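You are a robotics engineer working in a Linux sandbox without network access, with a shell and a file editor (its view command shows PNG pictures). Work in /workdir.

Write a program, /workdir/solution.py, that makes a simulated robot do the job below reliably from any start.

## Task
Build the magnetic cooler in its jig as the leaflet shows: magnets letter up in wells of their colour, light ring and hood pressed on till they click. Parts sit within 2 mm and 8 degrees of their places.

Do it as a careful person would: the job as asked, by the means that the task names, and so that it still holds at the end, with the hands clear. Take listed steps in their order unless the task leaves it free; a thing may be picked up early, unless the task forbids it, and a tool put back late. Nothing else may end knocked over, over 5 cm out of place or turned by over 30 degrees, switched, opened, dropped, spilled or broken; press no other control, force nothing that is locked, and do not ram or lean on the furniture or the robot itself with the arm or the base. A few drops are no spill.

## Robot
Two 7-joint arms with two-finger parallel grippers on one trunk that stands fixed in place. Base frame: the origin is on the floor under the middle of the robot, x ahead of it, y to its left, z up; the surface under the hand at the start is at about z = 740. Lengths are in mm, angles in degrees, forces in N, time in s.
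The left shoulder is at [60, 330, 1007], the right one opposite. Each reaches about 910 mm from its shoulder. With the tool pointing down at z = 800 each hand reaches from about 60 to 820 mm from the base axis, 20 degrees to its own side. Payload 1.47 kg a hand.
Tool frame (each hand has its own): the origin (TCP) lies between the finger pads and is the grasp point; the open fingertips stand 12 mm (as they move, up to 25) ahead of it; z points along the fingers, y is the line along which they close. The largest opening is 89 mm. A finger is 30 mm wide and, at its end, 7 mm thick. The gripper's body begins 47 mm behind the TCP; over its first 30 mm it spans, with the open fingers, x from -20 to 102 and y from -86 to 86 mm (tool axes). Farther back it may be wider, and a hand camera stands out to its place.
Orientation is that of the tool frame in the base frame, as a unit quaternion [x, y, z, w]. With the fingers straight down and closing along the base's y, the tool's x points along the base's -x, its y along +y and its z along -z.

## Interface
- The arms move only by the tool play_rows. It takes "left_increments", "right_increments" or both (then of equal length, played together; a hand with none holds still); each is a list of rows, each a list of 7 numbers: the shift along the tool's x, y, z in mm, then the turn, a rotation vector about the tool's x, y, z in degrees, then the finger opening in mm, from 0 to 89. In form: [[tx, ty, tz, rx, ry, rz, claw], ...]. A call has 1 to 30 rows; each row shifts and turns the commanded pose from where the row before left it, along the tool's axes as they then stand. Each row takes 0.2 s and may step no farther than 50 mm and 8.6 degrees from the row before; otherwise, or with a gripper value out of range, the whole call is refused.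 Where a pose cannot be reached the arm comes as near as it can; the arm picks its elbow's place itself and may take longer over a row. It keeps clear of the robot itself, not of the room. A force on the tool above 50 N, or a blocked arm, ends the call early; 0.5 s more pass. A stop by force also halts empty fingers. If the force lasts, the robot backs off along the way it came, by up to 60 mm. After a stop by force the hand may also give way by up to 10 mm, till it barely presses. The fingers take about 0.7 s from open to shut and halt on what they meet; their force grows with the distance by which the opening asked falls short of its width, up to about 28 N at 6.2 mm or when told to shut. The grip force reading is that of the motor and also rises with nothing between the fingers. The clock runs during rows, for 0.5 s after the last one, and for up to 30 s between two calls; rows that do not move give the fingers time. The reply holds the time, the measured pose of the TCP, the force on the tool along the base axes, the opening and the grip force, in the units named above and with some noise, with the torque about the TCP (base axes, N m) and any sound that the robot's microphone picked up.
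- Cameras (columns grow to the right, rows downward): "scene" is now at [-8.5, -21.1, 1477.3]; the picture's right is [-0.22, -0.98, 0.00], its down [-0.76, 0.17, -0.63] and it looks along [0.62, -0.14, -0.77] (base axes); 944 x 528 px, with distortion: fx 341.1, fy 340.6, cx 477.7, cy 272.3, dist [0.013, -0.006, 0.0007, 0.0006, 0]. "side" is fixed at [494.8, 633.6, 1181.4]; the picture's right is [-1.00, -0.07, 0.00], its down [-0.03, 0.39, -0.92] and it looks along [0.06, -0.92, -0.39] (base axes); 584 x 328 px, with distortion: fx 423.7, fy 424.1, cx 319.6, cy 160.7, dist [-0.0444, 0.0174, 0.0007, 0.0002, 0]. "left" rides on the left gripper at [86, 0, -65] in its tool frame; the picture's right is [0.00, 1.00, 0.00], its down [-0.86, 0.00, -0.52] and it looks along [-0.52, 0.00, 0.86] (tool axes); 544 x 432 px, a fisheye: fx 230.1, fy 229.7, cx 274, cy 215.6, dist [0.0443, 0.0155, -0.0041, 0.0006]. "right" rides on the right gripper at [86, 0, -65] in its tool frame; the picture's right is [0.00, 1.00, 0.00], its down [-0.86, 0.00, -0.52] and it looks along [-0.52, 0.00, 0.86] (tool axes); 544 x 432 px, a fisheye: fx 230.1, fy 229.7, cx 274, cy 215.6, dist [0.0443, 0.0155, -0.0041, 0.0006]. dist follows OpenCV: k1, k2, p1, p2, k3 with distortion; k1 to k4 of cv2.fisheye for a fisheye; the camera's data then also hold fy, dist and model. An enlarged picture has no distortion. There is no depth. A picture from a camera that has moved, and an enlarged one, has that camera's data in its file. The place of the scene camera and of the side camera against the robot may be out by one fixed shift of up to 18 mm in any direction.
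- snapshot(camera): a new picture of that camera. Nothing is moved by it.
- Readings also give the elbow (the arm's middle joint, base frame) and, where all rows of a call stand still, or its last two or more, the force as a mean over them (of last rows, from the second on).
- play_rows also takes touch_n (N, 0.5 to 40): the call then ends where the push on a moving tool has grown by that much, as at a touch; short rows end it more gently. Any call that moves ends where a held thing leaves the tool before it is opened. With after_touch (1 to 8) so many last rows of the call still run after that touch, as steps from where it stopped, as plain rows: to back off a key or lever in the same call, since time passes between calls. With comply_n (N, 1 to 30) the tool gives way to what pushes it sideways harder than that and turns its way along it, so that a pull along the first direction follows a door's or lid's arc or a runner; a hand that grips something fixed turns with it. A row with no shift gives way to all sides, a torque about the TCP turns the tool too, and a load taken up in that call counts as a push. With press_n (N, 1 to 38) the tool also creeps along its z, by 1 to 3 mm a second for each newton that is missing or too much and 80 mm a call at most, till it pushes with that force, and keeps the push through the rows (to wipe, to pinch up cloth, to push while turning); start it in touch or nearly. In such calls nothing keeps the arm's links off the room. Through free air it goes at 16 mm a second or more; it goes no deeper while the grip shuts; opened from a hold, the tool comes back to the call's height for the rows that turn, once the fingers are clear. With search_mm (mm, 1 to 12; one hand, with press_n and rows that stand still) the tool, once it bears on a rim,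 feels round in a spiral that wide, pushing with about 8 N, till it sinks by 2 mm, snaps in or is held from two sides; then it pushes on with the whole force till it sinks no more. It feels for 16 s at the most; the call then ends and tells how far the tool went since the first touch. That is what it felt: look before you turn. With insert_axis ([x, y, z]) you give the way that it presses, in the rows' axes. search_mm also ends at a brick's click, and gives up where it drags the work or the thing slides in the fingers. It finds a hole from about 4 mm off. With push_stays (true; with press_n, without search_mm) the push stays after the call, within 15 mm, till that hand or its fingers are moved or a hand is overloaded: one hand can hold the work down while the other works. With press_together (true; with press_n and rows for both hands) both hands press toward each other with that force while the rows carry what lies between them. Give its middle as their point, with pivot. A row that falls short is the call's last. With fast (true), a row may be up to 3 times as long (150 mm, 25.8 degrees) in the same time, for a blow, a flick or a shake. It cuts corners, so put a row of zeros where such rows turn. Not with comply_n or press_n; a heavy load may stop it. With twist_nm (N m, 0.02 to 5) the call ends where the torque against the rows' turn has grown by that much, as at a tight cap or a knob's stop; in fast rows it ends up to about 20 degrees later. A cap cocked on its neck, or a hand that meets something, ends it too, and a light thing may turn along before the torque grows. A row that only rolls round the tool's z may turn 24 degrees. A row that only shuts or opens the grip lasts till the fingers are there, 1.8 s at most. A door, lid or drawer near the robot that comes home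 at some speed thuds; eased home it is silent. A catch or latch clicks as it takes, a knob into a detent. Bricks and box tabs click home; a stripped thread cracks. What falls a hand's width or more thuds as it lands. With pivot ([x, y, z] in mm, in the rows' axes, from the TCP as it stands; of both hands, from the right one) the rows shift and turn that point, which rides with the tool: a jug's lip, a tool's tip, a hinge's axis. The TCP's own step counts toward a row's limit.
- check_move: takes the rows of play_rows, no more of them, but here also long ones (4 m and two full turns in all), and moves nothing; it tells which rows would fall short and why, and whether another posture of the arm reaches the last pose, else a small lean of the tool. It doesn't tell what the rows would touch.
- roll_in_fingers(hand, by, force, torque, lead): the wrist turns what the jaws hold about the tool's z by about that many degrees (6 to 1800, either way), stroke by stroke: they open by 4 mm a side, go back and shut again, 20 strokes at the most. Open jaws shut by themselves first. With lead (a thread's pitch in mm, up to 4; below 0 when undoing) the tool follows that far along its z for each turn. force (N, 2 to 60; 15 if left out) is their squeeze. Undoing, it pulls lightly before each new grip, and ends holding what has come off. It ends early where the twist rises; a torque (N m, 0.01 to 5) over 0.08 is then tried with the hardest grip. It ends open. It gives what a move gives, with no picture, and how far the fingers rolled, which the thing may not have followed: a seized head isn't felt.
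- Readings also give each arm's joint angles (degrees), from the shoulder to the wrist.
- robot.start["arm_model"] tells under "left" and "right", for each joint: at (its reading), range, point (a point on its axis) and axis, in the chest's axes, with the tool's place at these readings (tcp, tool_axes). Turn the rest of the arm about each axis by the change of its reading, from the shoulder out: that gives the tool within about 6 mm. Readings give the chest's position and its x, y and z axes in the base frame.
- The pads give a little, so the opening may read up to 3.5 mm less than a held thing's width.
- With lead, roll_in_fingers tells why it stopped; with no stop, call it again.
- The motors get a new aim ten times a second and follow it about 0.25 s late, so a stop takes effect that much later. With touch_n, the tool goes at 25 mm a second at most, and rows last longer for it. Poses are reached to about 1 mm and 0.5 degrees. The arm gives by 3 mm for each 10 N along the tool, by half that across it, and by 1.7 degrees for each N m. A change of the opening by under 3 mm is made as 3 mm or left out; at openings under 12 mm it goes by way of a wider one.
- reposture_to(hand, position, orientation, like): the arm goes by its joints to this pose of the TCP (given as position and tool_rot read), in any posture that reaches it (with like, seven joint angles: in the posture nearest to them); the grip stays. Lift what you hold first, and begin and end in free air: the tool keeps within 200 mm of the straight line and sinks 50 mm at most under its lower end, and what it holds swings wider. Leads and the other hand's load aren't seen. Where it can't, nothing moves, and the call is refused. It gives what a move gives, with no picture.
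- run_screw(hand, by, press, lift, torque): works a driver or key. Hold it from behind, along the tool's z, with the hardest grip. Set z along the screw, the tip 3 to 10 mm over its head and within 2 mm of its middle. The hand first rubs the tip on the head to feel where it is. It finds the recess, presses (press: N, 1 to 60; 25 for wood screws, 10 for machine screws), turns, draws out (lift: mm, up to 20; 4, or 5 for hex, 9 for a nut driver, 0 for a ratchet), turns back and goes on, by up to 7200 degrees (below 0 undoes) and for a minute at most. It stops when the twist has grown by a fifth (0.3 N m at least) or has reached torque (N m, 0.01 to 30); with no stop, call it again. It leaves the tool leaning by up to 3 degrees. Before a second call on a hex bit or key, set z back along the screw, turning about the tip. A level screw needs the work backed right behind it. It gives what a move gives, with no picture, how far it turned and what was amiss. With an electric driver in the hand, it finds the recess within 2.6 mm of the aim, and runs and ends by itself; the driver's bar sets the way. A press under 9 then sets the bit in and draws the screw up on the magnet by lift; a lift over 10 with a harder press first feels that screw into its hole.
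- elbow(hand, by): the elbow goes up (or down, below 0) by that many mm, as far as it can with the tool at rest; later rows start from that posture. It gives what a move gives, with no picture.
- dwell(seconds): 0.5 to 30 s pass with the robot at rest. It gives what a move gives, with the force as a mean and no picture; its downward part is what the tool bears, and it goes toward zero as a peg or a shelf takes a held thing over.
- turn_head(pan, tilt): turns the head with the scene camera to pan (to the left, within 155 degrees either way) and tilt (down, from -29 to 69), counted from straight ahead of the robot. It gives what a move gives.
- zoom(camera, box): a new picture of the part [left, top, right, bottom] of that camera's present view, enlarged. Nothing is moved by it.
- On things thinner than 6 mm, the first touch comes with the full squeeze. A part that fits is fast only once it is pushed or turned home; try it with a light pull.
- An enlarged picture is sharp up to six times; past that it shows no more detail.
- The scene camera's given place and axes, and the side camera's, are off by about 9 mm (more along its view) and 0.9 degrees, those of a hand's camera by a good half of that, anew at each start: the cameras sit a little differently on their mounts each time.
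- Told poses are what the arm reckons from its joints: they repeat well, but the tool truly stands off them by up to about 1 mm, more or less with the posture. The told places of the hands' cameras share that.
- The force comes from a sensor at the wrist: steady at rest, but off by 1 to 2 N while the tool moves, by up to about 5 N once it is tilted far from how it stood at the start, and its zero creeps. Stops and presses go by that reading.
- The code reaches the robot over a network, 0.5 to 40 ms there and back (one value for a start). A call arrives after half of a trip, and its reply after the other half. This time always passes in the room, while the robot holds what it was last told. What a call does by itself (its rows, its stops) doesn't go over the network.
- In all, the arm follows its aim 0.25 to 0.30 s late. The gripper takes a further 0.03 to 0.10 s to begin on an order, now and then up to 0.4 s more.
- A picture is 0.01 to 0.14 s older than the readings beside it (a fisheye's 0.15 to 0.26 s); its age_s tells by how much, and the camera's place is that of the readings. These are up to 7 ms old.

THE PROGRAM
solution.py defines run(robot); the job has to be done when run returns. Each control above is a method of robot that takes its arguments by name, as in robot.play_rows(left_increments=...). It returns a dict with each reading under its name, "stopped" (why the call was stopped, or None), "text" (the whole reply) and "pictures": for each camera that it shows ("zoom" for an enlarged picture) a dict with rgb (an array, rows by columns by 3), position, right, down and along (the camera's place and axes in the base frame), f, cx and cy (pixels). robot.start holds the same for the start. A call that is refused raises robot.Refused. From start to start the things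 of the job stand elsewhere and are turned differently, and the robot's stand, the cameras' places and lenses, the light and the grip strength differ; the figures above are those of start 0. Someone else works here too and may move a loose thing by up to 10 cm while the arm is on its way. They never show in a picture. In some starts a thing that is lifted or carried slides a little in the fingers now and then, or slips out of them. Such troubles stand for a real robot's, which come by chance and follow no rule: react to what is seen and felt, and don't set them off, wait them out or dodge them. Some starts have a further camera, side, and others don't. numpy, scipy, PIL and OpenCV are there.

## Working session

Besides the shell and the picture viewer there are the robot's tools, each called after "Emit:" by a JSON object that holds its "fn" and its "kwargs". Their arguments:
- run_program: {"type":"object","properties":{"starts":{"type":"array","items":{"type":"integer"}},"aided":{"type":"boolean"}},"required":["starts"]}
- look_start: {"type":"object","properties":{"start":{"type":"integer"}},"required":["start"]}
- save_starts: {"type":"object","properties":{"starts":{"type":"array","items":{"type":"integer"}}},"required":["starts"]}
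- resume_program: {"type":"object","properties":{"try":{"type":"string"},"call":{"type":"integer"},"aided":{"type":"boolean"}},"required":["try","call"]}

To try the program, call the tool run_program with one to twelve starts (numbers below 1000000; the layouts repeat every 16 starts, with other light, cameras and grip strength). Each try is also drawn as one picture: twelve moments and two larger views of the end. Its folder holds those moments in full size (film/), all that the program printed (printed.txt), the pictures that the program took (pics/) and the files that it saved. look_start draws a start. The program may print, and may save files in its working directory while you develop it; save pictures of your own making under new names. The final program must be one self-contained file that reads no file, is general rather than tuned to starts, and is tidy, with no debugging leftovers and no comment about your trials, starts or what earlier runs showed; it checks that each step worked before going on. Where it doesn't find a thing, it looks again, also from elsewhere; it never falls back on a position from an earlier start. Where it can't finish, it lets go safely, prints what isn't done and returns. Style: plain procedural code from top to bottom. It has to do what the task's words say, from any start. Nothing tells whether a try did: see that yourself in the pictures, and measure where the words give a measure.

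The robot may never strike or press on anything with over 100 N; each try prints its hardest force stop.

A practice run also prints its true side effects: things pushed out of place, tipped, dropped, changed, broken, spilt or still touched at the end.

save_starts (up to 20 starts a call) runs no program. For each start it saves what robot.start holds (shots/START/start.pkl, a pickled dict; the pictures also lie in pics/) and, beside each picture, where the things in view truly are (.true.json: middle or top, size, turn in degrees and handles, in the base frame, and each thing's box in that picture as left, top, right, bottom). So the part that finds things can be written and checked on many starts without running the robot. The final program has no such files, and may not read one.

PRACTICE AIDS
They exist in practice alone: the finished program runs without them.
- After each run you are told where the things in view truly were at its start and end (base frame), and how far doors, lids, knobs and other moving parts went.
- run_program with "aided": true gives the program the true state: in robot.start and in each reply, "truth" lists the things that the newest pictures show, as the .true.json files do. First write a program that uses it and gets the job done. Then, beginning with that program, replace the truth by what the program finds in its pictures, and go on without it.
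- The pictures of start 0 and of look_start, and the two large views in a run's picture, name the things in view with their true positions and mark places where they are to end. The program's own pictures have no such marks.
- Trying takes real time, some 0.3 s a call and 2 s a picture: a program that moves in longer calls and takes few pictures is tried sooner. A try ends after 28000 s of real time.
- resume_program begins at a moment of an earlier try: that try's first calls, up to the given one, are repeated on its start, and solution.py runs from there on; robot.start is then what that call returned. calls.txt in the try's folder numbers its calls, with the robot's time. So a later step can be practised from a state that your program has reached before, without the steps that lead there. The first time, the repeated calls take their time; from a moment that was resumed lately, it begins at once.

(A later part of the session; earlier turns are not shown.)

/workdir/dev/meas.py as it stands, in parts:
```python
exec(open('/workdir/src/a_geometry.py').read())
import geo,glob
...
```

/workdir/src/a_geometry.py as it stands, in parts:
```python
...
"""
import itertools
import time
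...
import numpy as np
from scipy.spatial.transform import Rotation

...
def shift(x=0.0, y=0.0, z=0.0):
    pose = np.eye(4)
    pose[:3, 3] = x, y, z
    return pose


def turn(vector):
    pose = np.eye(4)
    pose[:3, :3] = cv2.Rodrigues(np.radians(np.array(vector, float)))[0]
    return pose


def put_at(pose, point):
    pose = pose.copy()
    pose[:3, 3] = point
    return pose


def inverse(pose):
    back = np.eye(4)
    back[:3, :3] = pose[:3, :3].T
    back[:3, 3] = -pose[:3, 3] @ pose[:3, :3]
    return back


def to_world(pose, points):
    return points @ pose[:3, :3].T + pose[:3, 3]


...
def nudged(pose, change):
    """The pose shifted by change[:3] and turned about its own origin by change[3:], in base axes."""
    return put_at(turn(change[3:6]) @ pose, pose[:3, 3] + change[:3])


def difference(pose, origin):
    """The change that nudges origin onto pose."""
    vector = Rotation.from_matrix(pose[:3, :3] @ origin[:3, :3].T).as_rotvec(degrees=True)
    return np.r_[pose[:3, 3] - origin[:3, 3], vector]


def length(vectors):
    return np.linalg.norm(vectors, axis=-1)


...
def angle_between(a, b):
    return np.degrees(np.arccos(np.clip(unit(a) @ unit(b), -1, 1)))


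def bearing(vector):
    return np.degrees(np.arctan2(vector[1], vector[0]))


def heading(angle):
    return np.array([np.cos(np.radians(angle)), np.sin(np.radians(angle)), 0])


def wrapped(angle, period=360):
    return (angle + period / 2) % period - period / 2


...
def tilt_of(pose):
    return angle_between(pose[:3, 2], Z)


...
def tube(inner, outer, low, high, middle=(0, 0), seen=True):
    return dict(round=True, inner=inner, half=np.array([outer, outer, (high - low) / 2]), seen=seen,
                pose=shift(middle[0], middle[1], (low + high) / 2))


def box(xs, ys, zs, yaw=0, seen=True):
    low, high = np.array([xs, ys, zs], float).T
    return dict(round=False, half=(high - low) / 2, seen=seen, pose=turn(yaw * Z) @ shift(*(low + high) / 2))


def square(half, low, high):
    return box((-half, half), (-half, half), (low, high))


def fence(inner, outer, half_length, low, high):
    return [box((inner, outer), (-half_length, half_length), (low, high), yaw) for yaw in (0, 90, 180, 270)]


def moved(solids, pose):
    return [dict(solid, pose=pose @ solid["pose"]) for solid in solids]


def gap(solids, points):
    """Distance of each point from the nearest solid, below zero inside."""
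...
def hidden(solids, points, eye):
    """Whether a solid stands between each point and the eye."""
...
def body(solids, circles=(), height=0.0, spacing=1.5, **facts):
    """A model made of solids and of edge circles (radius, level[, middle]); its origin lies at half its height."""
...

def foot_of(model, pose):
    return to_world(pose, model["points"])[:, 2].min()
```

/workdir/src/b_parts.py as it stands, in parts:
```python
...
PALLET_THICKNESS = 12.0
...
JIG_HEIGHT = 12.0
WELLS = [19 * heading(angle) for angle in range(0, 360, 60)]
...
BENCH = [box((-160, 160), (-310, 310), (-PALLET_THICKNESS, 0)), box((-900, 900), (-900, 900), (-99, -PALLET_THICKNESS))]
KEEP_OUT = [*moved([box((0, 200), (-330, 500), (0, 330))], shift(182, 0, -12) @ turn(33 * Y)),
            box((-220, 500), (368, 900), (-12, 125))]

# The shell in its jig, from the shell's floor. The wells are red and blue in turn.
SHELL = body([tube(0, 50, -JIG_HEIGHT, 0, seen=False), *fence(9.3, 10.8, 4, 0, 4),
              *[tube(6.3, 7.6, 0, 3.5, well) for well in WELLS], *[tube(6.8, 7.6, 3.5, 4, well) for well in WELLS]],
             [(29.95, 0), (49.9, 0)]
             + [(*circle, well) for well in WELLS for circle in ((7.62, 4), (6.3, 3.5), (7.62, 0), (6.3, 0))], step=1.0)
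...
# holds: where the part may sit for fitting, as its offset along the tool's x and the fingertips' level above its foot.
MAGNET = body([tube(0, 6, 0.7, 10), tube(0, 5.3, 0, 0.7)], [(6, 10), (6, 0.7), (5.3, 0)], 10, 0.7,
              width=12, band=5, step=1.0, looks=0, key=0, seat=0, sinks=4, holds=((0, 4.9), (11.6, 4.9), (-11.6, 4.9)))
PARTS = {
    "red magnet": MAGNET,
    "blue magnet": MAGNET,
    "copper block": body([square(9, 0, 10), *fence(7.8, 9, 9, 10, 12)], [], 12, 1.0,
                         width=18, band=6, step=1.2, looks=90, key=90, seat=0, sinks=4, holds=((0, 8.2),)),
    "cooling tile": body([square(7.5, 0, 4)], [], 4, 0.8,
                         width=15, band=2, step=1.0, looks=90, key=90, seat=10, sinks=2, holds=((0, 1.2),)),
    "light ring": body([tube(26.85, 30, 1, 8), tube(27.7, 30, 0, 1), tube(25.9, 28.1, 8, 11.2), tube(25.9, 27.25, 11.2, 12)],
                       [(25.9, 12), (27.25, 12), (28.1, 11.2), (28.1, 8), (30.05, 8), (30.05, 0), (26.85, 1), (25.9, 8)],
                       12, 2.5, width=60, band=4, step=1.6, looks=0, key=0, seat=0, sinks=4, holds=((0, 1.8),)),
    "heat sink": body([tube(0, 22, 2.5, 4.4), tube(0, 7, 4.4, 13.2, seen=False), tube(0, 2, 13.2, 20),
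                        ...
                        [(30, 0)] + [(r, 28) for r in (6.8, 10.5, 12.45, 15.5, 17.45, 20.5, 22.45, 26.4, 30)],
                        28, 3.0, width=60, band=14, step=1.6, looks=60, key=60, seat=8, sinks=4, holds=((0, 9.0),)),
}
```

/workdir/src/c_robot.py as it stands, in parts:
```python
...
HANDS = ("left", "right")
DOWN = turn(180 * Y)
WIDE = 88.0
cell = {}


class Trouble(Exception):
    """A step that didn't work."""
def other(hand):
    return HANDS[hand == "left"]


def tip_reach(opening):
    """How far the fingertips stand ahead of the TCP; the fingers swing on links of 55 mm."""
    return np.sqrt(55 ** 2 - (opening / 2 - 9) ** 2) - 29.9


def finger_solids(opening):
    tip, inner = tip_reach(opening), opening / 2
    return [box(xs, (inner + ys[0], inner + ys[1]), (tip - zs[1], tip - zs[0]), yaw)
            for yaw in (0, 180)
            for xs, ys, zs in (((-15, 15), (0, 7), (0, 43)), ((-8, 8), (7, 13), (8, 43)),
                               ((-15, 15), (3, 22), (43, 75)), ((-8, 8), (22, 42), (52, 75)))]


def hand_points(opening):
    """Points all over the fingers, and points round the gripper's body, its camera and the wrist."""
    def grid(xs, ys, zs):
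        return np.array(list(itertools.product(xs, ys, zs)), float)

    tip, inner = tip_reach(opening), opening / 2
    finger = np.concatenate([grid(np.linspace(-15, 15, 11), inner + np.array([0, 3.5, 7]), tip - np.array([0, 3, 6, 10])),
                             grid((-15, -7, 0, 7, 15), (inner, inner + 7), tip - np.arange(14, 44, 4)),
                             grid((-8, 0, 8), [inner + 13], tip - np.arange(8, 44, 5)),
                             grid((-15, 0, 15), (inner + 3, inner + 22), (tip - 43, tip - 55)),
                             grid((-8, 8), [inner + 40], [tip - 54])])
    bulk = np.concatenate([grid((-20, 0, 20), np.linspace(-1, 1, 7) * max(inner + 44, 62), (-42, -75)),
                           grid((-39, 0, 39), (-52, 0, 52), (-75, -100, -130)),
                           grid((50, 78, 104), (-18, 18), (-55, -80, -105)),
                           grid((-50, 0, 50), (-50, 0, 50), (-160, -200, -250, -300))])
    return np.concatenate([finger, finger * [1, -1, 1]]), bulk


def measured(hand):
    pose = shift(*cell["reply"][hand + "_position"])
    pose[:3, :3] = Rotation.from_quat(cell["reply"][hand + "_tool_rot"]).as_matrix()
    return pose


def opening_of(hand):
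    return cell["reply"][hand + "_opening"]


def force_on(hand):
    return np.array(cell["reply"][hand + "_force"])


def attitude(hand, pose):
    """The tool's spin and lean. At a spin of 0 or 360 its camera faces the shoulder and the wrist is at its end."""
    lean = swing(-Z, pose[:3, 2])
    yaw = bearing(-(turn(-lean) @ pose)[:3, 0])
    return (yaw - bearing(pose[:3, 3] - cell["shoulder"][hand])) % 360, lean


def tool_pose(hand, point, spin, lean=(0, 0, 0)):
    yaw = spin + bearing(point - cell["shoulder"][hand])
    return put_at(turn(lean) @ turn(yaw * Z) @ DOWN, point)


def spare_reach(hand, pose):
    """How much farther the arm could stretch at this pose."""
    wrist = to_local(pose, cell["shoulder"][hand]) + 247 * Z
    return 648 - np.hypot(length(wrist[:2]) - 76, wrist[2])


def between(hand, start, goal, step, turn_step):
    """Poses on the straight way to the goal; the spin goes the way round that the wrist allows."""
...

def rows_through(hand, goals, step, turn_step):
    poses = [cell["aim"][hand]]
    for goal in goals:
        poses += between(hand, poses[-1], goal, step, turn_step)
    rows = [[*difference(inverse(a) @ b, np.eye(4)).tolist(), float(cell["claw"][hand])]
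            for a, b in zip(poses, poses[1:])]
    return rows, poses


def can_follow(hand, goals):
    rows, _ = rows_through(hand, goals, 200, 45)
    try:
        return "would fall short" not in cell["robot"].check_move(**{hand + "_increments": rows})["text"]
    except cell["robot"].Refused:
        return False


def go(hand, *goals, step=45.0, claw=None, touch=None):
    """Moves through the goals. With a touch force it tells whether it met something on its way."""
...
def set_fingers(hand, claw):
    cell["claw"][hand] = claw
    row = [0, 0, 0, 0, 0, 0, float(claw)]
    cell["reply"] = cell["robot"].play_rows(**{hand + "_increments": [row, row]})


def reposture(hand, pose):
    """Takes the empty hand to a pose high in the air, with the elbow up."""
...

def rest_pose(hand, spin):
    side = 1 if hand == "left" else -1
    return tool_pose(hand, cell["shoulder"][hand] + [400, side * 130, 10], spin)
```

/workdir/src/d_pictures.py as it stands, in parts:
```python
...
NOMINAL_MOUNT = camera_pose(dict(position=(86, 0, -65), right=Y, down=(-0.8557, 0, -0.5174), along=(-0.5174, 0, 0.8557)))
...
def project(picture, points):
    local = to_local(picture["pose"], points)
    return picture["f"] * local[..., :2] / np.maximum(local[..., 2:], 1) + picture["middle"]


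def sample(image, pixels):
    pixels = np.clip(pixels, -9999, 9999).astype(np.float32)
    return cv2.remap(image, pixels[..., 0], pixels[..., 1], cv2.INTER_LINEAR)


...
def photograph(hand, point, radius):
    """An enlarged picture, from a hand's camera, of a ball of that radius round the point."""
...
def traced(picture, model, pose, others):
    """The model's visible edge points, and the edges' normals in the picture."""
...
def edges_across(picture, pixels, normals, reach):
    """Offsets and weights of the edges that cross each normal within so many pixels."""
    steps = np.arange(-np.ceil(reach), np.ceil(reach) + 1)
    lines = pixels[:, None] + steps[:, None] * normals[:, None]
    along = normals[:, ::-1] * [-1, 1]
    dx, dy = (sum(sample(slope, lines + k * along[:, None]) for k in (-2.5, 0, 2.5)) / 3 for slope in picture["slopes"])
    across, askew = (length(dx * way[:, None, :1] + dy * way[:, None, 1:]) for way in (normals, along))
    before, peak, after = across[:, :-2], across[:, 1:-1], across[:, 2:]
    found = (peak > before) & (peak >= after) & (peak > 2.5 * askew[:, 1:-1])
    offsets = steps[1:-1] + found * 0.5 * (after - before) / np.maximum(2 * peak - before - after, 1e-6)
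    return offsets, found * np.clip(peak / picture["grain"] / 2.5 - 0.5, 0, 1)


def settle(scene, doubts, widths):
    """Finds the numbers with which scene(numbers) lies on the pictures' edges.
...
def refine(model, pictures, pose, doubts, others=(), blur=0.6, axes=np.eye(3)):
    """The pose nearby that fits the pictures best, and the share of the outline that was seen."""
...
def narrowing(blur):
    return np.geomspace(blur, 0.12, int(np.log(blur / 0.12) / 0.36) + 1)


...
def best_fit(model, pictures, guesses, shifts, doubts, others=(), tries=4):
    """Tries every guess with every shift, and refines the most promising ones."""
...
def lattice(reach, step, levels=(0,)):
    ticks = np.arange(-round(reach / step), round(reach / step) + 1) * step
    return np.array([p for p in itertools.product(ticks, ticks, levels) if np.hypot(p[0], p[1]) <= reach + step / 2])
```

View /tmp/a.png

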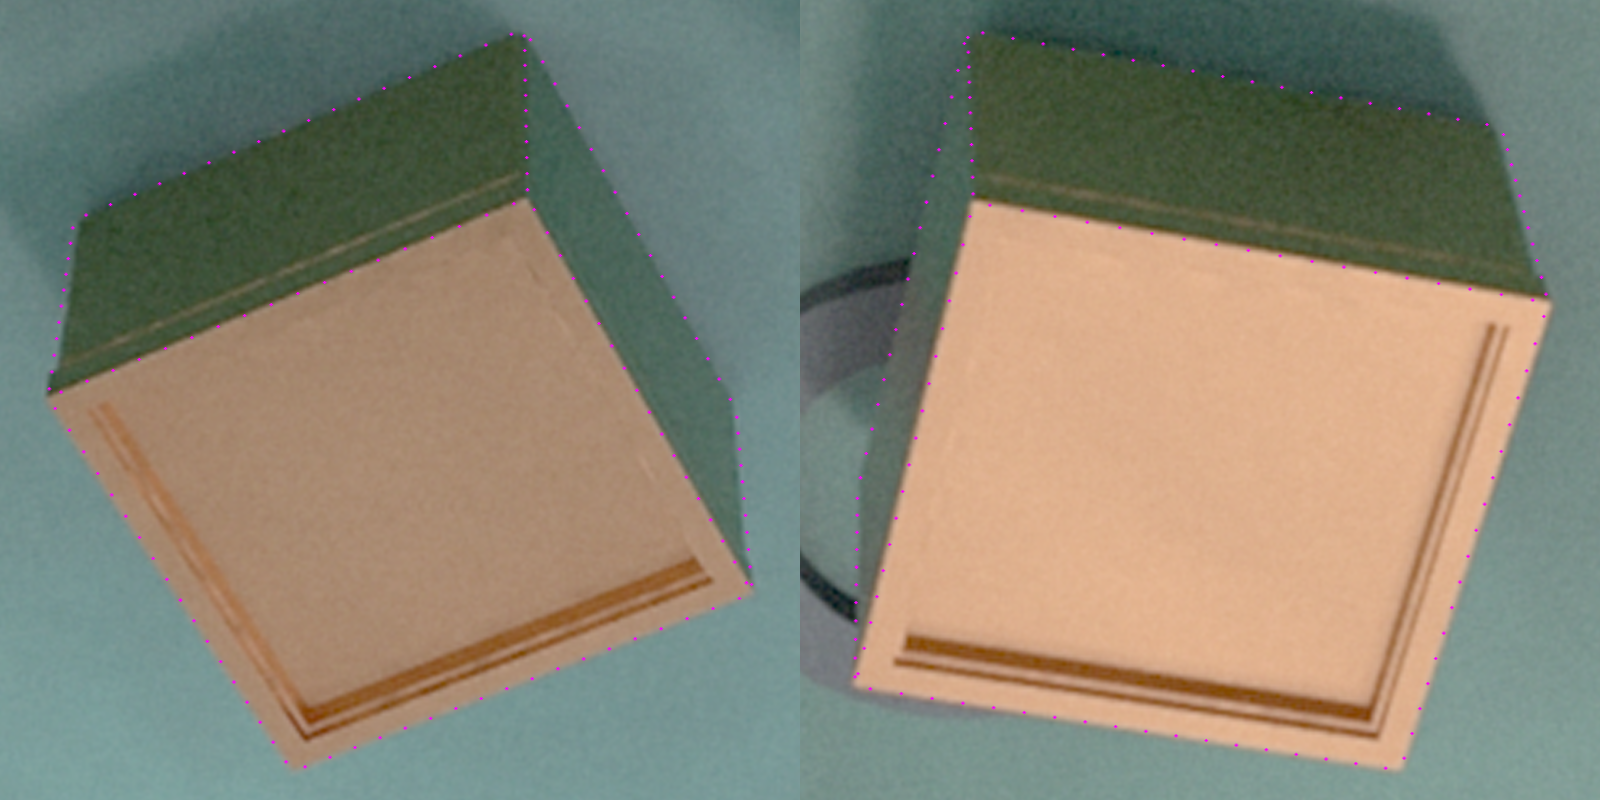

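```bash
cd /workdir; python - <<'E'
import re
def sub(f,a,b):
    s=open(f).read(); assert s.count(a)==1,(f,a,s.count(a)); open(f,'w').write(s.replace(a,b))
sub('src/d_pictures.py','''    return offsets, found * np.clip(peak / picture["grain"] / 2.5 - 0.5, 0, 1)
''','''    peak = found * peak
    return offsets, np.clip(peak / picture["grain"] / 2.5 - 0.5, 0, 1) * np.sqrt(peak / (peak.max(1, keepdims=True) + 1e-6))
''')
sub('src/b_parts.py','''MAGNET = body([tube(0, 6, 0.7, 10), tube(0, 5.3, 0, 0.7)], [(6, 10), (6, 0.7), (5.3, 0)], 10, 0.7,''','''MAGNET = body([tube(0, 6, 0.7, 9.6), tube(0, 5.3, 0, 10, seen=False)], [(6, 9.6), (6, 0.7), (5.3, 0)], 10, 0.7,''')
sub('src/b_parts.py','''body([square(9, 0, 10), *fence(7.8, 9, 9, 10, 12)], [], 12, 1.0,''','''body([square(9, 0.15, 11.5)], [], 11.5, 1.0,''')
sub('src/b_parts.py','''holds=((0, 8.2),)''','''drops=2.2, holds=((0, 7.8),)''')
sub('src/b_parts.py','''square(7.5, 0, 4)''','''square(7.5, 0.35, 3.9)''')
sub('src/b_parts.py','''sinks=2, holds=((0, 1.2),)''','''sinks=1.5, drops=0.3, holds=((0, 1.2),)''')
sub('src/c_robot.py','''def hand_points(opening):
    """Points all over the fingers, and points round the gripper's body, its camera and the wrist."""
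''','''@functools.cache
def hand_points(opening, margin=0.0):
    """Points all over the fingers, with a margin at their sides, and round the gripper's body, camera and wrist."""
''')
sub('src/c_robot.py','''    tip, inner = tip_reach(opening), opening / 2
    finger = np.concatenate([grid(np.linspace(-15, 15, 11), inner + np.array([0, 3.5, 7]), tip - np.array([0, 3, 6, 10])),
                             grid((-15, -7, 0, 7, 15), (inner, inner + 7), tip - np.arange(14, 44, 4)),
                             grid((-8, 0, 8), [inner + 13], tip - np.arange(8, 44, 5)),''','''    tip, inner = tip_reach(opening), opening / 2
    side, back = 15 + margin, inner + 7 + margin
    finger = np.concatenate([grid(np.linspace(-side, side, 11), np.linspace(inner, back, 3), tip - np.array([0, 3, 6, 10])),
                             grid(np.linspace(-side, side, 5), (inner, back), tip - np.arange(14, 44, 4)),
                             grid((-8, 0, 8), [back + 6], tip - np.arange(8, 44, 5)),''')
sub('src/c_robot.py','''    return np.concatenate([finger, finger * [1, -1, 1]]), bulk''','''    return np.concatenate([finger, finger * [1, -1, 1], bulk])''')
sub('src/a_geometry.py','import itertools','import functools\nimport itertools')
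sub('src/c_robot.py','''def rows_through(hand, goals, step, turn_step):
    poses = [cell["aim"][hand]]
    for goal in goals:
        poses += between(hand, poses[-1], goal, step, turn_step)
''','''def way_through(hand, start, goals, step, turn_step):
    poses = [start]
    for goal in goals:
        poses += between(hand, poses[-1], goal, step, turn_step)
    return poses


def rows_through(hand, goals, step, turn_step):
    poses = way_through(hand, cell["aim"][hand], goals, step, turn_step)
''')
sub('src/c_robot.py','''def rest_pose(hand, spin):
    side = 1 if hand == "left" else -1
    return tool_pose(hand, cell["shoulder"][hand] + [400, side * 130, 10], spin)''','''def rest_pose(hand):
    side = 1 if hand == "left" else -1
    return tool_pose(hand, cell["shoulder"][hand] + [400, side * 130, 10], 180 - side * 90)''')
E
cat > src/e_moving.py <<'E'


# ---------------------------------------------------------------- moving about

def surroundings(but=None):
    solids = moved(BENCH, cell["pallet"]) + moved(SHELL["solids"], cell["shell"])
    for part in cell["parts"]:
        if part is not but:
            solids += moved(part["model"]["solids"], part["pose"])
    return solids


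def obstacles(hand, but=None):
    resting_hand = moved([tube(0, 120, -30, 400)], shift(*rest_pose(other(hand))[:3, 3]))
    return surroundings(but) + moved(KEEP_OUT, cell["pallet"]) + resting_hand


def room(pose, points, solids):
    """The least gap between the posed points and the solids; more than 10 mm is not told apart."""
    points = to_world(pose, points)
    middles = np.array([solid["pose"][:3, 3] for solid in solids])
    sizes = length(np.array([solid["half"] for solid in solids]))
    near = cdist(middles, points).min(1) < sizes + 10
    return gap(list(itertools.compress(solids, near)), points).min()


def lowest(pose, points):
    return to_world(pose, points)[:, 2].min()


def within_reach(hand, pose, spare=10):
    return 20 < attitude(hand, pose)[0] < 340 and spare_reach(hand, pose) > spare


def bring_out(hand):
    """One hand works at a time, while the other one rests. With no hand named, both rest."""
    last = cell["working"]
    if last and last != hand:
        travel(last, rest_pose(last))
    cell["working"] = hand


def travel(hand, goal, claw=None):
    """Goes to a pose in the air: straight if that is clear, or else up, across and down, as low as may be."""
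    bring_out(hand)
    claw = cell["claw"][hand] if claw is None else claw
    start, load = cell["aim"][hand], cell["held"]
    points = hand_points(round(max(claw, opening_of(hand))))
    if load:
        points = np.concatenate([points, to_world(load["grip"], load["model"]["points"])])
    else:
        points = np.concatenate([points, hand_points(round(min(claw, opening_of(hand))))])
    solids = obstacles(hand, load)
    middle = to_world(cell["pallet"], -60 * X)
    for inward, height in itertools.product((0, 70, 150), (-99, 36, 50, 65, 150)):
        ends = [shift(z=max(middle[2] + height - lowest(pose, points), 0)) @ pose for pose in (start, goal)]
        across = [shift(*inward * heading(bearing(middle - pose[:3, 3]))) @ pose for pose in ends if inward] + ends[1:]
        poses = way_through(hand, ends[0], across, 12, 12)
        low = length(difference(goal, start)[:2]) > 20 and min(lowest(pose, points) for pose in poses) < middle[2] + 30
        if not low and all(spare_reach(hand, pose) > 0 and room(pose, points, solids) > 3 for pose in poses):
            break
    else:
        raise Trouble(f"the {hand} hand has no clear way")
    if ends[0][2, 3] > start[2, 3] + 1:
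        go(hand, ends[0], step=15)
    go(hand, *across, step=30 if load else 45, claw=claw)
    if ends[1][2, 3] > goal[2, 3] + 0.1 and go(hand, goal, step=5, touch=6):
        raise Trouble(f"the {hand} hand met something on its way down")


def glide(hand, goal, way, stages=(4.5, 3, 1.5, 0)):
    """Feels its way to the goal in stages, steering by the readings. Tells how far it stopped short."""
    def left():
        return way @ difference(goal, measured(hand))[:3]

    for distance in stages:
        if distance < left() - 0.7:
            lag = difference(cell["aim"][hand], measured(hand))
            touched = go(hand, nudged(shift(*-distance * way) @ goal, lag), step=max(0.8, (left() - distance) / 4), touch=3)
            note('   glide', distance, difference(measured(hand), goal), force_on(hand), touched)  #dev
            if touched:
                break
    return left()


def view_pose(hand, point, spin, back, height, leans=(0, 10, 20, 30)):
    """A clear pose, with about that spin, that has the point so far toward the camera and so far ahead of the TCP."""
    solids = obstacles(hand)
    sideways = heading(bearing(point - cell["shoulder"][hand]) - 90)
    options = itertools.product(range(-300, 301, 20), leans, (0, 20, 40))
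    for more_spin, lean, more_height in sorted(options, key=lambda option: abs(option[0]) + 3 * option[1] + 2 * option[2]):
        pose = tool_pose(hand, point, spin + more_spin, lean * sideways) @ shift(-back, 0, -height - more_height)
        if 0 < spin + more_spin < 360 and within_reach(hand, pose) and room(pose, hand_points(WIDE), solids) > 9:
            return pose
    raise Trouble(f"the {hand} hand has no room to look")


def look_at(hand, point, radius, spin, back, height):
    travel(hand, view_pose(hand, point, spin, back, height), WIDE)
    return photograph(hand, point, radius)
E
cat > src/g_inspect.py <<'E'


# ---------------------------------------------------------------- close looks

def solve_mount(hand, sightings, level_doubt):
    """Sets the camera's mount and the shell's pose so that all sightings of the shell agree."""
    shell = cell["shell"]

    def misfit(numbers):
        mount = NOMINAL_MOUNT @ nudged(np.eye(4), numbers)
        errors = [difference(tool @ mount @ seen, nudged(shell, numbers[6:])) / 0.3 for tool, seen in sightings]
        return np.r_[np.ravel(errors), numbers / [5, 5, 8, 0.5, 0.5, 0.5, 30, 30, level_doubt, 0.05, 0.05, 10]]

    result = least_squares(misfit, np.zeros(12), loss="soft_l1", f_scale=2)
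    cell["mount"][hand] = NOMINAL_MOUNT @ nudged(np.eye(4), result.x)
    cell["shell"] = nudged(shell, result.x[6:])
    note('mount', hand, result.x, np.abs(result.fun).max())  #dev


def feel_jig(hand):
    """The level of the jig's top, felt with the fingertips."""
    middle = cell["shell"][:3, 3]
    away = bearing(middle - cell["shoulder"][hand])
    points = hand_points(14)
    poses = [tool_pose(hand, middle - 40 * heading(away), attitude(hand, rest_pose(hand))[0], lean * heading(away - 90))
             for lean in range(0, 40, 2)]
    pose = next((pose for pose in poses if within_reach(hand, shift(z=60) @ pose)), None)
    if pose is None:
        raise Trouble(f"the {hand} hand doesn't reach the jig")
    pose = shift(*pose[:3, 3] - to_world(pose, tip_reach(14) * Z)) @ pose
    travel(hand, shift(z=24) @ pose, 14)
    for depth, step in ((20, 2.0), (1.5, 0.5)):
        if not go(hand, shift(z=-depth) @ pose, step=step, touch=2.5):
            raise Trouble("the jig isn't where it was seen")
        level, pose = lowest(measured(hand), points), cell["aim"][hand]
        note('touch', hand, level)  #dev
        go(hand, shift(z=2.5) @ pose)
    return level


def calibrate(hand):
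    """Finds out how the hand's camera sits, from views all round the shell and a touch on the jig."""
    sightings = []
    for spin, back, height in ((320, 80, 120), (320, 0, 70), (230, 0, 65), (140, 0, 65), (140, 70, 80), (230, 70, 110)):
        shell = cell["shell"]
        picture = look_at(hand, shell[:3, 3], 36 if sightings else 55, spin if hand == "right" else 360 - spin, back, height)
        shifts = lattice(10, 1, (-4, 0, 4)) if len(sightings) > 2 else lattice(24, 1, range(-16, 17, 4))
        pose, seen = best_fit(SHELL, [picture], [shell], shifts, (5, 5, 5, 1, 1, 5), tries=3)
        note('cal', hand, seen)  #dev
        if seen > 0.35:
            sightings.append((picture["tool"], inverse(picture["pose"]) @ pose))
            solve_mount(hand, sightings, 1)
    if len(sightings) < 4:
        raise Trouble("the shell isn't where it was seen")
    cell["shell"] = put_at(cell["shell"], [*cell["shell"][:2, 3], feel_jig(hand)])
    solve_mount(hand, sightings, 0.03)
    cell["pallet"][2, 3] = cell["shell"][2, 3] - JIG_HEIGHT


def resting_poses(model, point, tilts):
    """The ways in which a part may rest at the pallet's level with those tilts."""
    poses, looks = [], model["looks"]
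    for tilt in tilts:
        ways = np.linspace(0, 360, max(1, round(36 * np.sin(np.radians(tilt)))), endpoint=False)
        spins = [0]
        if looks and (tilt % 180 == 0 or looks < 90):
            spins = np.linspace(0, looks, max(3, looks // 10), endpoint=False)
        elif looks:
            spins = (-10, 0, 10)
        for way, spin in itertools.product(ways, spins):
            pose = turn(way * Z) @ turn(tilt * X) @ turn(spin * Z)
            poses.append(put_at(pose, [*point[:2], cell["pallet"][2, 3] - lowest(pose, model["points"])]))
    return poses


def facing(pose, picture):
    """The angle under which a picture shows a part's top."""
    return angle_between(pose[:3, 2], picture["pose"][:3, 3] - pose[:3, 3])


def top_is_marked(model, pose, picture, others):
    """Whether the face taken for the top shows a letter or a pocket; None if it is hidden."""
    points = lattice(12, 0.25, [model["height"] / 2 - 1.5])
    points = to_world(pose, points[gap(model["solids"], points) < (-0.9 if model["looks"] else -1.05)] + 1.5 * Z)
    points = points[~hidden([*others, *picture["fingers"]], points, picture["pose"][:3, 3])]
    if facing(pose, picture) > 66 or len(points) < 6 * model["width"] ** 2:
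        return None
    slopes = [length(sample(slope, project(picture, points)[None])) for slope in picture["slopes"]]
    note('marked', facing(pose, picture), np.percentile(np.hypot(*slopes), 96) / picture["grain"])  #dev
    return np.percentile(np.hypot(*slopes), 96) > 4 * picture["grain"]


def right_way_up(hand, part, pose, pictures):
    """A magnet and the block have the same outline either way up; the marks on their top tell."""
    model, others = part["model"], surroundings(part)
    both = [pose, pose @ turn(180 * X)]
    for side in [*both, None]:
        for picture, guess in itertools.product(pictures[::-1], (0, 1)):
            marked = top_is_marked(model, both[guess], picture, others)
            if marked is not None:
                return both[guess if marked else 1 - guess]
        if side is not None:
            spin = (bearing(-side[:3, 2]) - bearing(pose[:3, 3] - cell["shoulder"][hand])) % 360
            pictures.append(look_at(hand, pose[:3, 3], 20, spin, -30, 55))
    raise Trouble(f"can't see which way up the {part['name']} lies")


def inspect(hand, part):
    """Measures a part's pose from two close views. Tells whether it is there."""
    model, point, others = part["model"], part["pose"][:3, 3], surroundings(part)
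    small, pictures = model["width"] < 20, []
    for back, height in ((86, 70), (0, 60)):
        spin = attitude(hand, cell["aim"][hand])[0]
        pictures.append(look_at(hand, point, model["width"] / 2 + 13, spin, back, height))
    doubts = (5, 5, 5, 20, 20, 20)
    fits = [best_fit(model, pictures, [part["pose"]], lattice(3, 0.75, np.arange(-1, 5)), doubts, others, 2)]
    foot = lowest(part["pose"], model["points"]) - cell["pallet"][2, 3]
    levels = [-PALLET_THICKNESS, 0, *(foot + np.arange(-4.5, 7, 1.5) if foot > 3 else [])]
    for tilts in ([0], range(10, 91, 10) if small else range(8, 50, 8)):
        if max(seen for _, seen in fits) < 0.62:
            fits.append(best_fit(model, pictures, resting_poses(model, point, tilts),
                                 lattice(7 * model["step"], model["step"], levels), doubts, others, 3 + len(tilts)))
    pose, seen = max(fits, key=lambda fit: fit[1])
    note('inspect', hand, part['name'], np.array([f[1] for f in fits]), pose[:3, 3], tilt_of(pose), truth(pose))  #dev
    peek(pictures, model, pose, others, part['name'])  #dev
    if seen < 0.42:
        return False
    if model.get("marked"):
        pose, _ = refine(model, pictures, right_way_up(hand, part, pose, pictures), doubts, others)
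    part["pose"] = pose
    return True
E
cat > src/h_handling.py <<'E'


# ---------------------------------------------------------------- choosing a grasp

def grasps(part, holds, pitches):
    """Ways to hold a part: the part's pose in the tool frame, and its width between the fingers."""
    model, pose = part["model"], part["pose"]
    if model["looks"] == 90:
        yaws = np.arange(0, 360, 90)
    else:
        level_line = np.cross(Z, pose[:3, 2]) if tilt_of(pose) % 180 > 8 else cell["pallet"][:3, 0]
        yaws = bearing(level_line @ pose[:3, :3]) + np.arange(0, 360, 15)
    sides = [(turn(yaw * Z), model["width"]) for yaw in yaws]
    sides += [(turn(yaws[0] * Z) @ turn(way * X), model["height"]) for way in (-90, 90) if len(pitches) > 1]
    for (side, width), pitch in itertools.product(sides, pitches):
        centred = shift(z=model["band"] - model["height"] / 2) @ side @ DOWN @ turn(pitch * Y)
        axes = (pose @ centred)[2]
        if axes[2] < -0.72 and abs(axes[1]) < 0.3:
            for offset, level in holds:
                yield inverse(centred @ shift(-offset, 0, model["band"] - level - tip_reach(width))), width


def grasp_is_clear(hand, part, grip, width, slack, solids):
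    tool = part["pose"] @ inverse(grip)
    margin = slack - 1
    return (within_reach(hand, tool, 14)
            and room(tool, hand_points(width, margin), solids) > 0.5
            and all(room(tool @ shift(z=-back), hand_points(width + 2 * slack, margin), solids) > 0.5 for back in (0, 8, 20)))


def obstacles_round(hand, part):
    """The obstacles, set level with what the part rests on, since the arm's told level wanders a little."""
    foot = lowest(part["pose"], part["model"]["points"]) - cell["pallet"][2, 3]
    error = wrapped(foot, PALLET_THICKNESS)
    return moved(obstacles(hand, part), shift(z=error if abs(error) < 1.5 and foot < 14 else 0))


def free_seats(part):
    """The poses in which a part may end."""
    model, shell = part["model"], cell["shell"]
    places = {"red magnet": WELLS[0::2], "blue magnet": WELLS[1::2]}.get(part["name"], [np.zeros(3)])
    seats = [shell @ shift(*place + (model["seat"] + model["height"] / 2) * Z) for place in places]
    taken = [each["pose"][:3, 3] for each in cell["parts"] if each["fitted"] and each["name"] == part["name"]]
    return [seat @ turn(yaw * Z) for seat in seats if all(length(seat[:3, 3] - point) > 5 for point in taken)
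            for yaw in range(0, 360, model["looks"] or 15)]


def best_seat(hand, part, grip, solids):
    """The seat that suits this grip best, if the fingers have room at any."""
    model, options = part["model"], []
    spin = attitude(hand, part["pose"] @ inverse(grip))[0]
    for seat in free_seats(part):
        tool = shift(z=model.get("drops", -0.7) + 0.7) @ seat @ inverse(grip)
        if within_reach(hand, tool, 8):
            last_spin = attitude(hand, tool)[0]
            options.append((abs(last_spin - spin) + 3 * max(abs(last_spin - 180) - 100, 0), seat, tool))
    for _, seat, tool in sorted(options, key=lambda option: option[0]):
        if room(tool, hand_points(model["width"] + 3), solids) > 0.3:
            return seat
    return None


def plan_fitting(hand, part, luck):
    """A grasp with which this hand can take the part straight to its seat."""
    model, solids, built = part["model"], obstacles_round(hand, part), obstacles(hand, part)
    spin = attitude(hand, cell["aim"][hand])[0]

    def cost(grasp):
        tool = part["pose"] @ inverse(grasp[0])
        return abs(attitude(hand, tool)[0] - spin) + 300 * abs(tool[2, 1]) + 100 * luck * cell["dice"].random()

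    for slack, hold in itertools.product((4, 2), model["holds"]):
        for grip, width in sorted(grasps(part, [hold], [0]), key=cost):
            if grasp_is_clear(hand, part, grip, width, slack, solids):
                if not model["looks"]:
                    squared = turn(-bearing(grip[1]) * Z + 90 * Z)
                    part["pose"], grip = part["pose"] @ inverse(squared), grip @ inverse(squared)
                seat = best_seat(hand, part, grip, built)
                if seat is not None:
                    return dict(grip=grip, width=width, slack=slack, seat=seat)
                break
    return None


def free_spots(hand, part):
    """Places on the pallet with room to put a part down, the handiest first."""
    spots = to_world(cell["pallet"], np.array(list(itertools.product(range(-90, 61, 15), range(-225, 226, 15), [2.0]))))
    solids = surroundings(part)[len(BENCH):] + moved(MAGNET_SEATS, cell["pallet"])
    space = gap(solids, spots) - part["model"]["width"] / 2
    distances = [length(spots[:, :2] - cell["shoulder"][each][:2]) for each in (hand, other(hand))]
    cost = (length(spots - cell["shell"][:3, 3]) / 10 + length(spots - part["pose"][:3, 3]) / 20 - np.minimum(space, 50)
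            + np.maximum(distances[0] - 660, 0) + np.maximum(distances[1] - 660, 0) / 3)
    return [spots[index] - 2 * Z for index in np.argsort(cost) if space[index] > 12]


def plan_moving(hand, part, luck):
    """A grasp and a place to put the part down, as near to upright as one move can get it."""
    model, solids = part["model"], obstacles_round(hand, part)
    holds = [(offset, model["band"] - depth) for offset in (0, -9, 9, -12, 12) for depth in (5, 4, 3, 2, 1)]
    pitches = np.arange(-30, 66, 5)
    attitudes = np.array([DOWN @ turn(pitch * Y) for pitch in pitches])
    options = []
    for grip, width in grasps(part, holds, range(0, 360, 10)):
        tool = part["pose"] @ inverse(grip)
        tilts = np.degrees(np.arccos(np.clip(attitudes[:, 2, :3] @ grip[:3, 2], -1, 1)))
        feet, tips = ((attitudes[:, 2, :3] @ points.T).min(1) for points in (to_world(grip, model["points"]), hand_points(width)))
        falls = np.maximum(feet - tips + 0.7, 0)
        # Let go with a small tilt, a part rights itself; with a large one it ends on its side or on its head.
        costs = np.where(tilts < 36, tilts, np.where(tilts < 122, 150 + abs(tilts - 90), 500 - tilts)) + 12 * falls + abs(pitches) / 4
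        bite = tip_reach(width) - to_world(grip, (model["band"] - model["height"] / 2) * Z)[2]
        cost = (costs.min() + angle_between(tool[:3, 2], -Z) / 3 + 80 * abs(tool[2, 1]) + abs(grip[0, 3]) / 2 + 30 / bite
                + 20 * luck * cell["dice"].random())
        best = costs.argmin()
        options += [(cost + 25 * (slack < 4), grip, width, slack, pitches[best], min(feet[best], tips[best])) for slack in (4, 2)]
    spots, spins = free_spots(hand, part), 180 + np.array([45, 0, -45, 90, -90]) * (1 if hand == "right" else -1)
    clear = (option for option in sorted(options, key=lambda option: option[0]) if grasp_is_clear(hand, part, *option[1:4], solids))
    for _, grip, width, slack, pitch, foot in itertools.islice(clear, 40):
        tool = part["pose"] @ inverse(grip)
        if not can_follow(hand, [tool]):
            continue
        for spot, spin in itertools.product(spots[:24:4], spins):
            last = tool_pose(hand, spot, spin) @ turn(pitch * Y)
            last = shift(*(spot - (last @ grip)[:3, 3])[:2], -foot) @ last
            if (within_reach(hand, last) and room(shift(z=4) @ last, hand_points(width + 10, 5), solids) > 1
                    and can_follow(hand, [tool, last])):
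                note('plan_moving', _, grip[:3, 3], width, slack, pitch, attitude(hand, tool), tilt_of(last @ grip))  #dev
                return dict(grip=grip, width=width, slack=slack, last=last)
    return None


# ---------------------------------------------------------------- handling

def pick(hand, part, plan):
    model, grip, width = part["model"], plan["grip"], plan["width"]
    back = tip_reach(width) - to_world(grip, model["points"])[:, 2].min() + 7
    travel(hand, part["pose"] @ inverse(grip) @ shift(z=-back), width + 2 * plan["slack"])
    picture = photograph(hand, part["pose"][:3, 3], model["width"] / 2 + 8)
    pose, seen = refine(model, [picture], part["pose"], (1, 1, 0.05, 0.1, 0.1, 0.3), surroundings(part))
    note('pick', hand, part['name'], seen, difference(pose, part['pose']), grip[:3, 3], attitude(hand, cell['aim'][hand]))  #dev
    peek([picture], model, pose, surroundings(part), 'pick')  #dev
    if seen < 0.3:
        raise Trouble(f"the {part['name']} is no longer there")
    tool = pose @ inverse(grip)
    if glide(hand, tool, tool[:3, 2], (3, 1.5, 0)) > 1.5:
        raise Trouble(f"the fingers didn't get round the {part['name']}")
    part["grip"] = inverse(measured(hand)) @ pose
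    part["grip"][1, 3] = grip[1, 3]
    cell["held"] = part
    set_fingers(hand, width - SQUEEZE)
    note('  closed', opening_of(hand), cell['reply'][hand + '_grip_force'], force_on(hand))  #dev
    check_hold(hand)


def check_hold(hand):
    if opening_of(hand) < cell["claw"][hand] + 0.45:
        part, cell["held"] = cell["held"], None
        raise Trouble(f"the {part['name']} isn't in the fingers")


def let_go(hand, slack):
    part, cell["held"] = cell["held"], None
    part["pose"] = measured(hand) @ part["grip"]
    set_fingers(hand, min(round(opening_of(hand) + 2 * slack), WIDE))
    go(hand, shift(z=part["model"]["height"] + 4) @ cell["aim"][hand], step=6)


def put_down(hand, last):
    travel(hand, shift(z=14) @ last)
    check_hold(hand)
    glide(hand, shift(z=-2) @ last, -Z, (4, 0))
    let_go(hand, 5)


def sight_held(hand, part):
    """Measures how the part sits in the fingers now."""
    check_hold(hand)
    model, tool = part["model"], measured(hand)
    pose = tool @ part["grip"]
    picture = photograph(hand, pose[:3, 3], model["width"] / 2 + 8)
    pose, seen = refine(model, [picture], picture["tool"] @ part["grip"], (1, 0.5, 0.15, 0.3, 3, 1), axes=tool[:3, :3])
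    grip = inverse(picture["tool"]) @ pose
    note('  held', seen, difference(grip, part['grip']), opening_of(hand))  #dev
    free, fs = refine(model, [picture], pose, (5, 5, 5, 0.3, 10, 1), axes=tool[:3, :3])  #dev
    note('  free', fs, difference(inverse(picture["tool"]) @ free, part['grip']))  #dev
    peek([picture], model, pose, (), 'held')  #dev
    part["grip"] = grip


def sight_assembly(hand):
    """How far the assembly stands off its noted place, as seen by this hand from where it is."""
    picture = photograph(hand, to_world(cell["shell"], 5 * Z), 40)
    pieces = [dict(model=SHELL, pose=cell["shell"])] + [part for part in cell["parts"] if part["fitted"]]
    load = moved(cell["held"]["model"]["solids"], picture["tool"] @ cell["held"]["grip"]) if cell["held"] else []
    fronts = [load + [solid for each in pieces if each is not piece for solid in moved(each["model"]["solids"], each["pose"])]
              for piece in pieces]

    def scene(numbers):
        view = dict(picture, pose=shift(*-numbers) @ picture["pose"])
        return [(view, piece["model"], piece["pose"], front) for piece, front in zip(pieces, fronts)]

    offset, seen = settle(scene, (1.5, 1.5, 0.7), narrowing(0.9))
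    note('  assembly', seen, offset)  #dev
    peek([picture], SHELL, shift(*offset) @ cell['shell'], moved(fronts[0], shift(*offset)), 'assembly')  #dev
    if seen < 0.2:
        raise Trouble("the shell can't be made out")
    return shift(*offset)


def insert(hand, part, seat):
    model = part["model"]
    top = max(to_world(each["pose"], each["model"]["points"])[:, 2].max() for each in
              [dict(model=SHELL, pose=cell["shell"]), *(each for each in cell["parts"] if each["fitted"])])
    hover = model["sinks"] + 5
    travel(hand, shift(z=max(top + 9 - lowest(seat, model["points"]), hover)) @ seat @ inverse(part["grip"]))
    sight_held(hand, part)
    yaws = np.arange(0, model["key"] or 1, model["looks"] or 1) * (1 if attitude(hand, cell["aim"][hand])[0] < 180 else -1)
    for yaw in [*yaws, *yaws[::-1]]:
        turned = seat @ turn(yaw * Z)
        go(hand, shift(z=hover) @ turned @ inverse(part["grip"]), step=3, touch=4)
        sight_held(hand, part)
        goal = sight_assembly(hand) @ turned @ inverse(part["grip"])
        stages = [*(model["sinks"] + np.array([4.7, 3.3, 1.9])), 0]
        short = glide(hand, shift(z=-1.2) @ goal, -Z, stages) - 1.2
        note('  insert', part['name'], yaw, 'short', short, cell['clicked'], truth(goal @ part['grip'], hand))  #dev
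        if short < (model["sinks"] + model.get("drops", 0)) / 2 or model.get("clicks"):
            break
        go(hand, shift(z=4) @ cell["aim"][hand])
    let_go(hand, 1.5)


def press(hand, part, force):
    """Pushes on a part's top with the fingertips."""
    model = part["model"]
    opening = max(model["width"] - 14, 0)
    top = to_world(part["pose"], model["height"] / 2 * Z)
    tool = tool_pose(hand, top + tip_reach(opening) * Z, attitude(hand, cell["aim"][hand])[0])
    travel(hand, shift(z=9) @ tool, opening)
    glide(hand, shift(z=-1.5) @ tool, -Z, (3.5, 0))
    z0 = measured(hand)[2, 3]  #dev
    cell["reply"] = cell["robot"].play_rows(**{hand + "_increments": [[0, 0, 0, 0, 0, 0, opening]] * 12}, press_n=force)
    cell["clicked"] |= "click" in cell["reply"]["text"]
    cell["aim"][hand] = put_at(cell["aim"][hand], measured(hand)[:3, 3])
    note('  press', part['name'], z0 - tool[2, 3], measured(hand)[2, 3] - z0, cell['reply']['text'][:400])  #dev
    go(hand, shift(z=20) @ cell["aim"][hand], step=8)
E
sed -i 's/from scipy.spatial.transform import Rotation/from scipy.optimize import least_squares\nfrom scipy.spatial.distance import cdist\nfrom scipy.spatial.transform import Rotation/' src/a_geometry.py
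python - <<'E'
def sub(f,a,b):
    s=open(f).read(); assert s.count(a)==1,(f,a,s.count(a)); open(f,'w').write(s.replace(a,b))
sub('/workdir/src/c_robot.py','WIDE = 88.0\n','WIDE = 88\nSQUEEZE = 4\n')
sub('/workdir/src/a_geometry.py','''

def foot_of(model, pose):
    return to_world(pose, model["points"])[:, 2].min()
''','')
f='/workdir/src/b_parts.py'
sub(f,'width=12, band=5,','marked=True, width=12, band=5,')
sub(f,'width=18, band=6,','marked=True, width=18, band=5.75,')
sub(f,'width=60, band=4,','clicks=True, width=60, band=4,')
sub(f,'width=60, band=14,','clicks=True, width=60, band=14,')
sub(f,'''
# The shell in its jig''','''# The low rings and the post on the pallet, on which nothing is to be put down.
MAGNET_SEATS = [box((-100, -10), (130, 260), (0, 1)), tube(0, 6, 0, 8, (70, 130))]

# The shell in its jig''')
E
cat > dev/sub.py <<'E'
def sub(f,a,b):
    f='/workdir/src/'+f if '/' not in f else f
    s=open(f).read(); assert s.count(a)==1,(f,a,s.count(a)); open(f,'w').write(s.replace(a,b))
def func(f,name,new):
    import re
    f='/workdir/src/'+f; s=open(f).read()
    m=re.search(r'^def '+name+r'\(.*?(?=^\S|\Z)'.replace('.*?','[^\n]*\n.*?'),s,re.S|re.M); assert m,name
    tail='\n\n\n' if m.end()<len(s) else '\n'
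    open(f,'w').write(s[:m.start()]+(new.strip('\n')+tail if new else '')+s[m.end():])
E
cat > dev/aids.py <<'E'


np.set_printoptions(precision=2,suppress=True,linewidth=250)
_log=open('log.txt','w',buffering=1);_n=[0];_truth={}
def note(*a):
    print(f"{cell['reply'].get('time',0):6.1f}",*[round(float(x),2) if isinstance(x,(float,np.floating)) else x for x in a],file=_log)
def truth(pose,hand=None):
    if 'truth' not in cell['robot'].start: return ''
    T=[t for t in cell['robot'].snapshot(camera=hand or cell['working'])['truth'] if 'centre' in t and t['name'] not in('cooler shell','cooler pallet')]
    if not T: return 'no truth'
    t=min(T,key=lambda t:length(t['centre']-pose[:3,3]))
    return f"TRUE {t['name']} {t['centre']} T{t['tilt']} Y{t['yaw']} {t['foot_top_z']}"
def peek(pictures,model,pose,others,tag,size=360):
    for pic in pictures:
        P,n=traced(pic,model,pose,others)
        im=(255*(pic['rgb']/255)**.7).astype(np.uint8)
        if len(P)>2:
            uv=project(pic,to_world(pose,P))
            s=size/(np.ptp(uv,axis=0).max()*1.1+40);lo=(uv.min(0)+uv.max(0))/2-size/s/2
            im=cv2.warpAffine(im,np.array([[s,0,-lo[0]*s],[0,s,-lo[1]*s]]),(size,size),flags=cv2.INTER_CUBIC)
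            for u in (uv-lo)*s: cv2.circle(im,tuple(np.round(u*8).astype(int)),7,(255,0,255),-1,cv2.LINE_AA,3)
        else: im=cv2.resize(im,(size,size))
        cv2.putText(im,f"{cell['reply']['time']:.0f} {tag}",(3,14),0,.5,(255,255,0),1,cv2.LINE_AA)
        _n[0]+=1;cv2.imwrite(f"k{int(cell['reply']['time']):04d}_{_n[0]:03d}_{tag.split()[-1]}.jpg",im[:,:,::-1])
E
cat > dev/e7.py <<'E'


def run(robot):
    st=robot.start
    cell.update(robot=robot,reply=st,clicked=False,lens={h:st['pictures'][h] for h in HANDS},mount={h:NOMINAL_MOUNT for h in HANDS},claw={h:WIDE for h in HANDS},held=None,working=None,parts=[],dice=np.random.default_rng(0))
    cell['shoulder']={h:np.array(st['chest position'])+np.array(st['arm_model'][h]['point'][0])@np.array(st['chest axes']) for h in HANDS}
    cell['aim']={h:measured(h) for h in HANDS}
    for h in HANDS: reposture(h,rest_pose(h))
    robot.turn_head(pan=0,tilt=50)
    def survey():
        bring_out(None)
        r=robot.snapshot(camera='scene');tr=r['truth'];im=r['pictures']['scene']['rgb'].astype(float)
        cell['parts']=[p for p in cell['parts'] if p['fitted']]
        for t in tr:
            n=t['name']
            if n=='disc magnet':
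                b=t['box'];c=im[b[1]:b[3]+1,b[0]:b[2]+1].reshape(-1,3);n='red magnet' if (c[:,0]/(c[:,1]+5)).max()>1.25 else 'blue magnet'
            if n in PARTS and not any(p['fitted'] and p['model'] is PARTS[n] and length(p['pose'][:3,3]-t['centre'])<4 for p in cell['parts']):
                cell['parts'].append(dict(name=n,model=PARTS[n],pose=shift(*t['centre']),fitted=False))
        return tr
    T={t['name']:t for t in st['truth']+survey()}
    cell['pallet']=shift(*T['cooler pallet']['centre']);cell['shell']=put_at(turn(-90*Z),T['cooler shell']['centre'])
    for h in HANDS: calibrate(h)
    for name in ['red magnet']*3+['blue magnet']*3+list(PARTS)[2:]:
        cell['clicked']=False;fails=0
        for attempt in range(7):
          try:
            c=[p for p in cell['parts'] if p['name']==name and not p['fitted']]
            if not c: survey();continue
            part=min(c,key=lambda p:length(p['pose'][:3,3]-cell['shell'][:3,3]))
            def far(h): 
                a,b=[length(p[:2,3]-cell['shoulder'][h][:2]) for p in(part['pose'],cell['shell'])]
                return max(a,b)-80*(h==cell['working']) if max(a,b)<700 else 1000+a
            hand=min(HANDS,key=far)
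            if not inspect(hand,part): survey();continue
            seat=min(free_seats(part),key=lambda s:length(difference(part['pose'],s)*[1,1,1,.1,.1,.1]))
            err=difference(part['pose'],seat)
            if length(err[:2])<3:
                cell['parts'].remove(part) if 0 else 0
                err=difference(part['pose'],sight_assembly(hand)@seat)
                note('AT SEAT',name,err)
                if part['model'].get('clicks') and not cell['clicked'] and attempt<3: press(hand,part,38);continue
                if err[2]<1 and length(err[:2])<1.2:
                    part['fitted']=True;part['pose']=seat;print(name,err,attempt);break
            plan=plan_fitting(hand,part,fails) or plan_moving(hand,part,fails)
            if not plan: print('no plan',name);break
            pick(hand,part,plan)
            if 'seat' in plan: insert(hand,part,plan['seat'])
            else: put_down(hand,plan['last'])
          except Trouble as e:
            fails+=1
            print(name,e);note('TROUBLE',e)
            h=cell['working']
            if cell['held']: go(h,shift(z=-60)@cell['aim'][h],step=3,touch=3);let_go(h,3)
            go(h,shift(z=30)@cell['aim'][h],step=10)
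        else: print('FAILED',name)
    bring_out(None)
E
cat src/*.py dev/aids.py dev/e7.py > solution.py; python -c "import ast;ast.parse(open('solution.py').read())"; python -m pyflakes solution.py 2>&1 | head
```

```text
python3.13: No module named pyflakes
```

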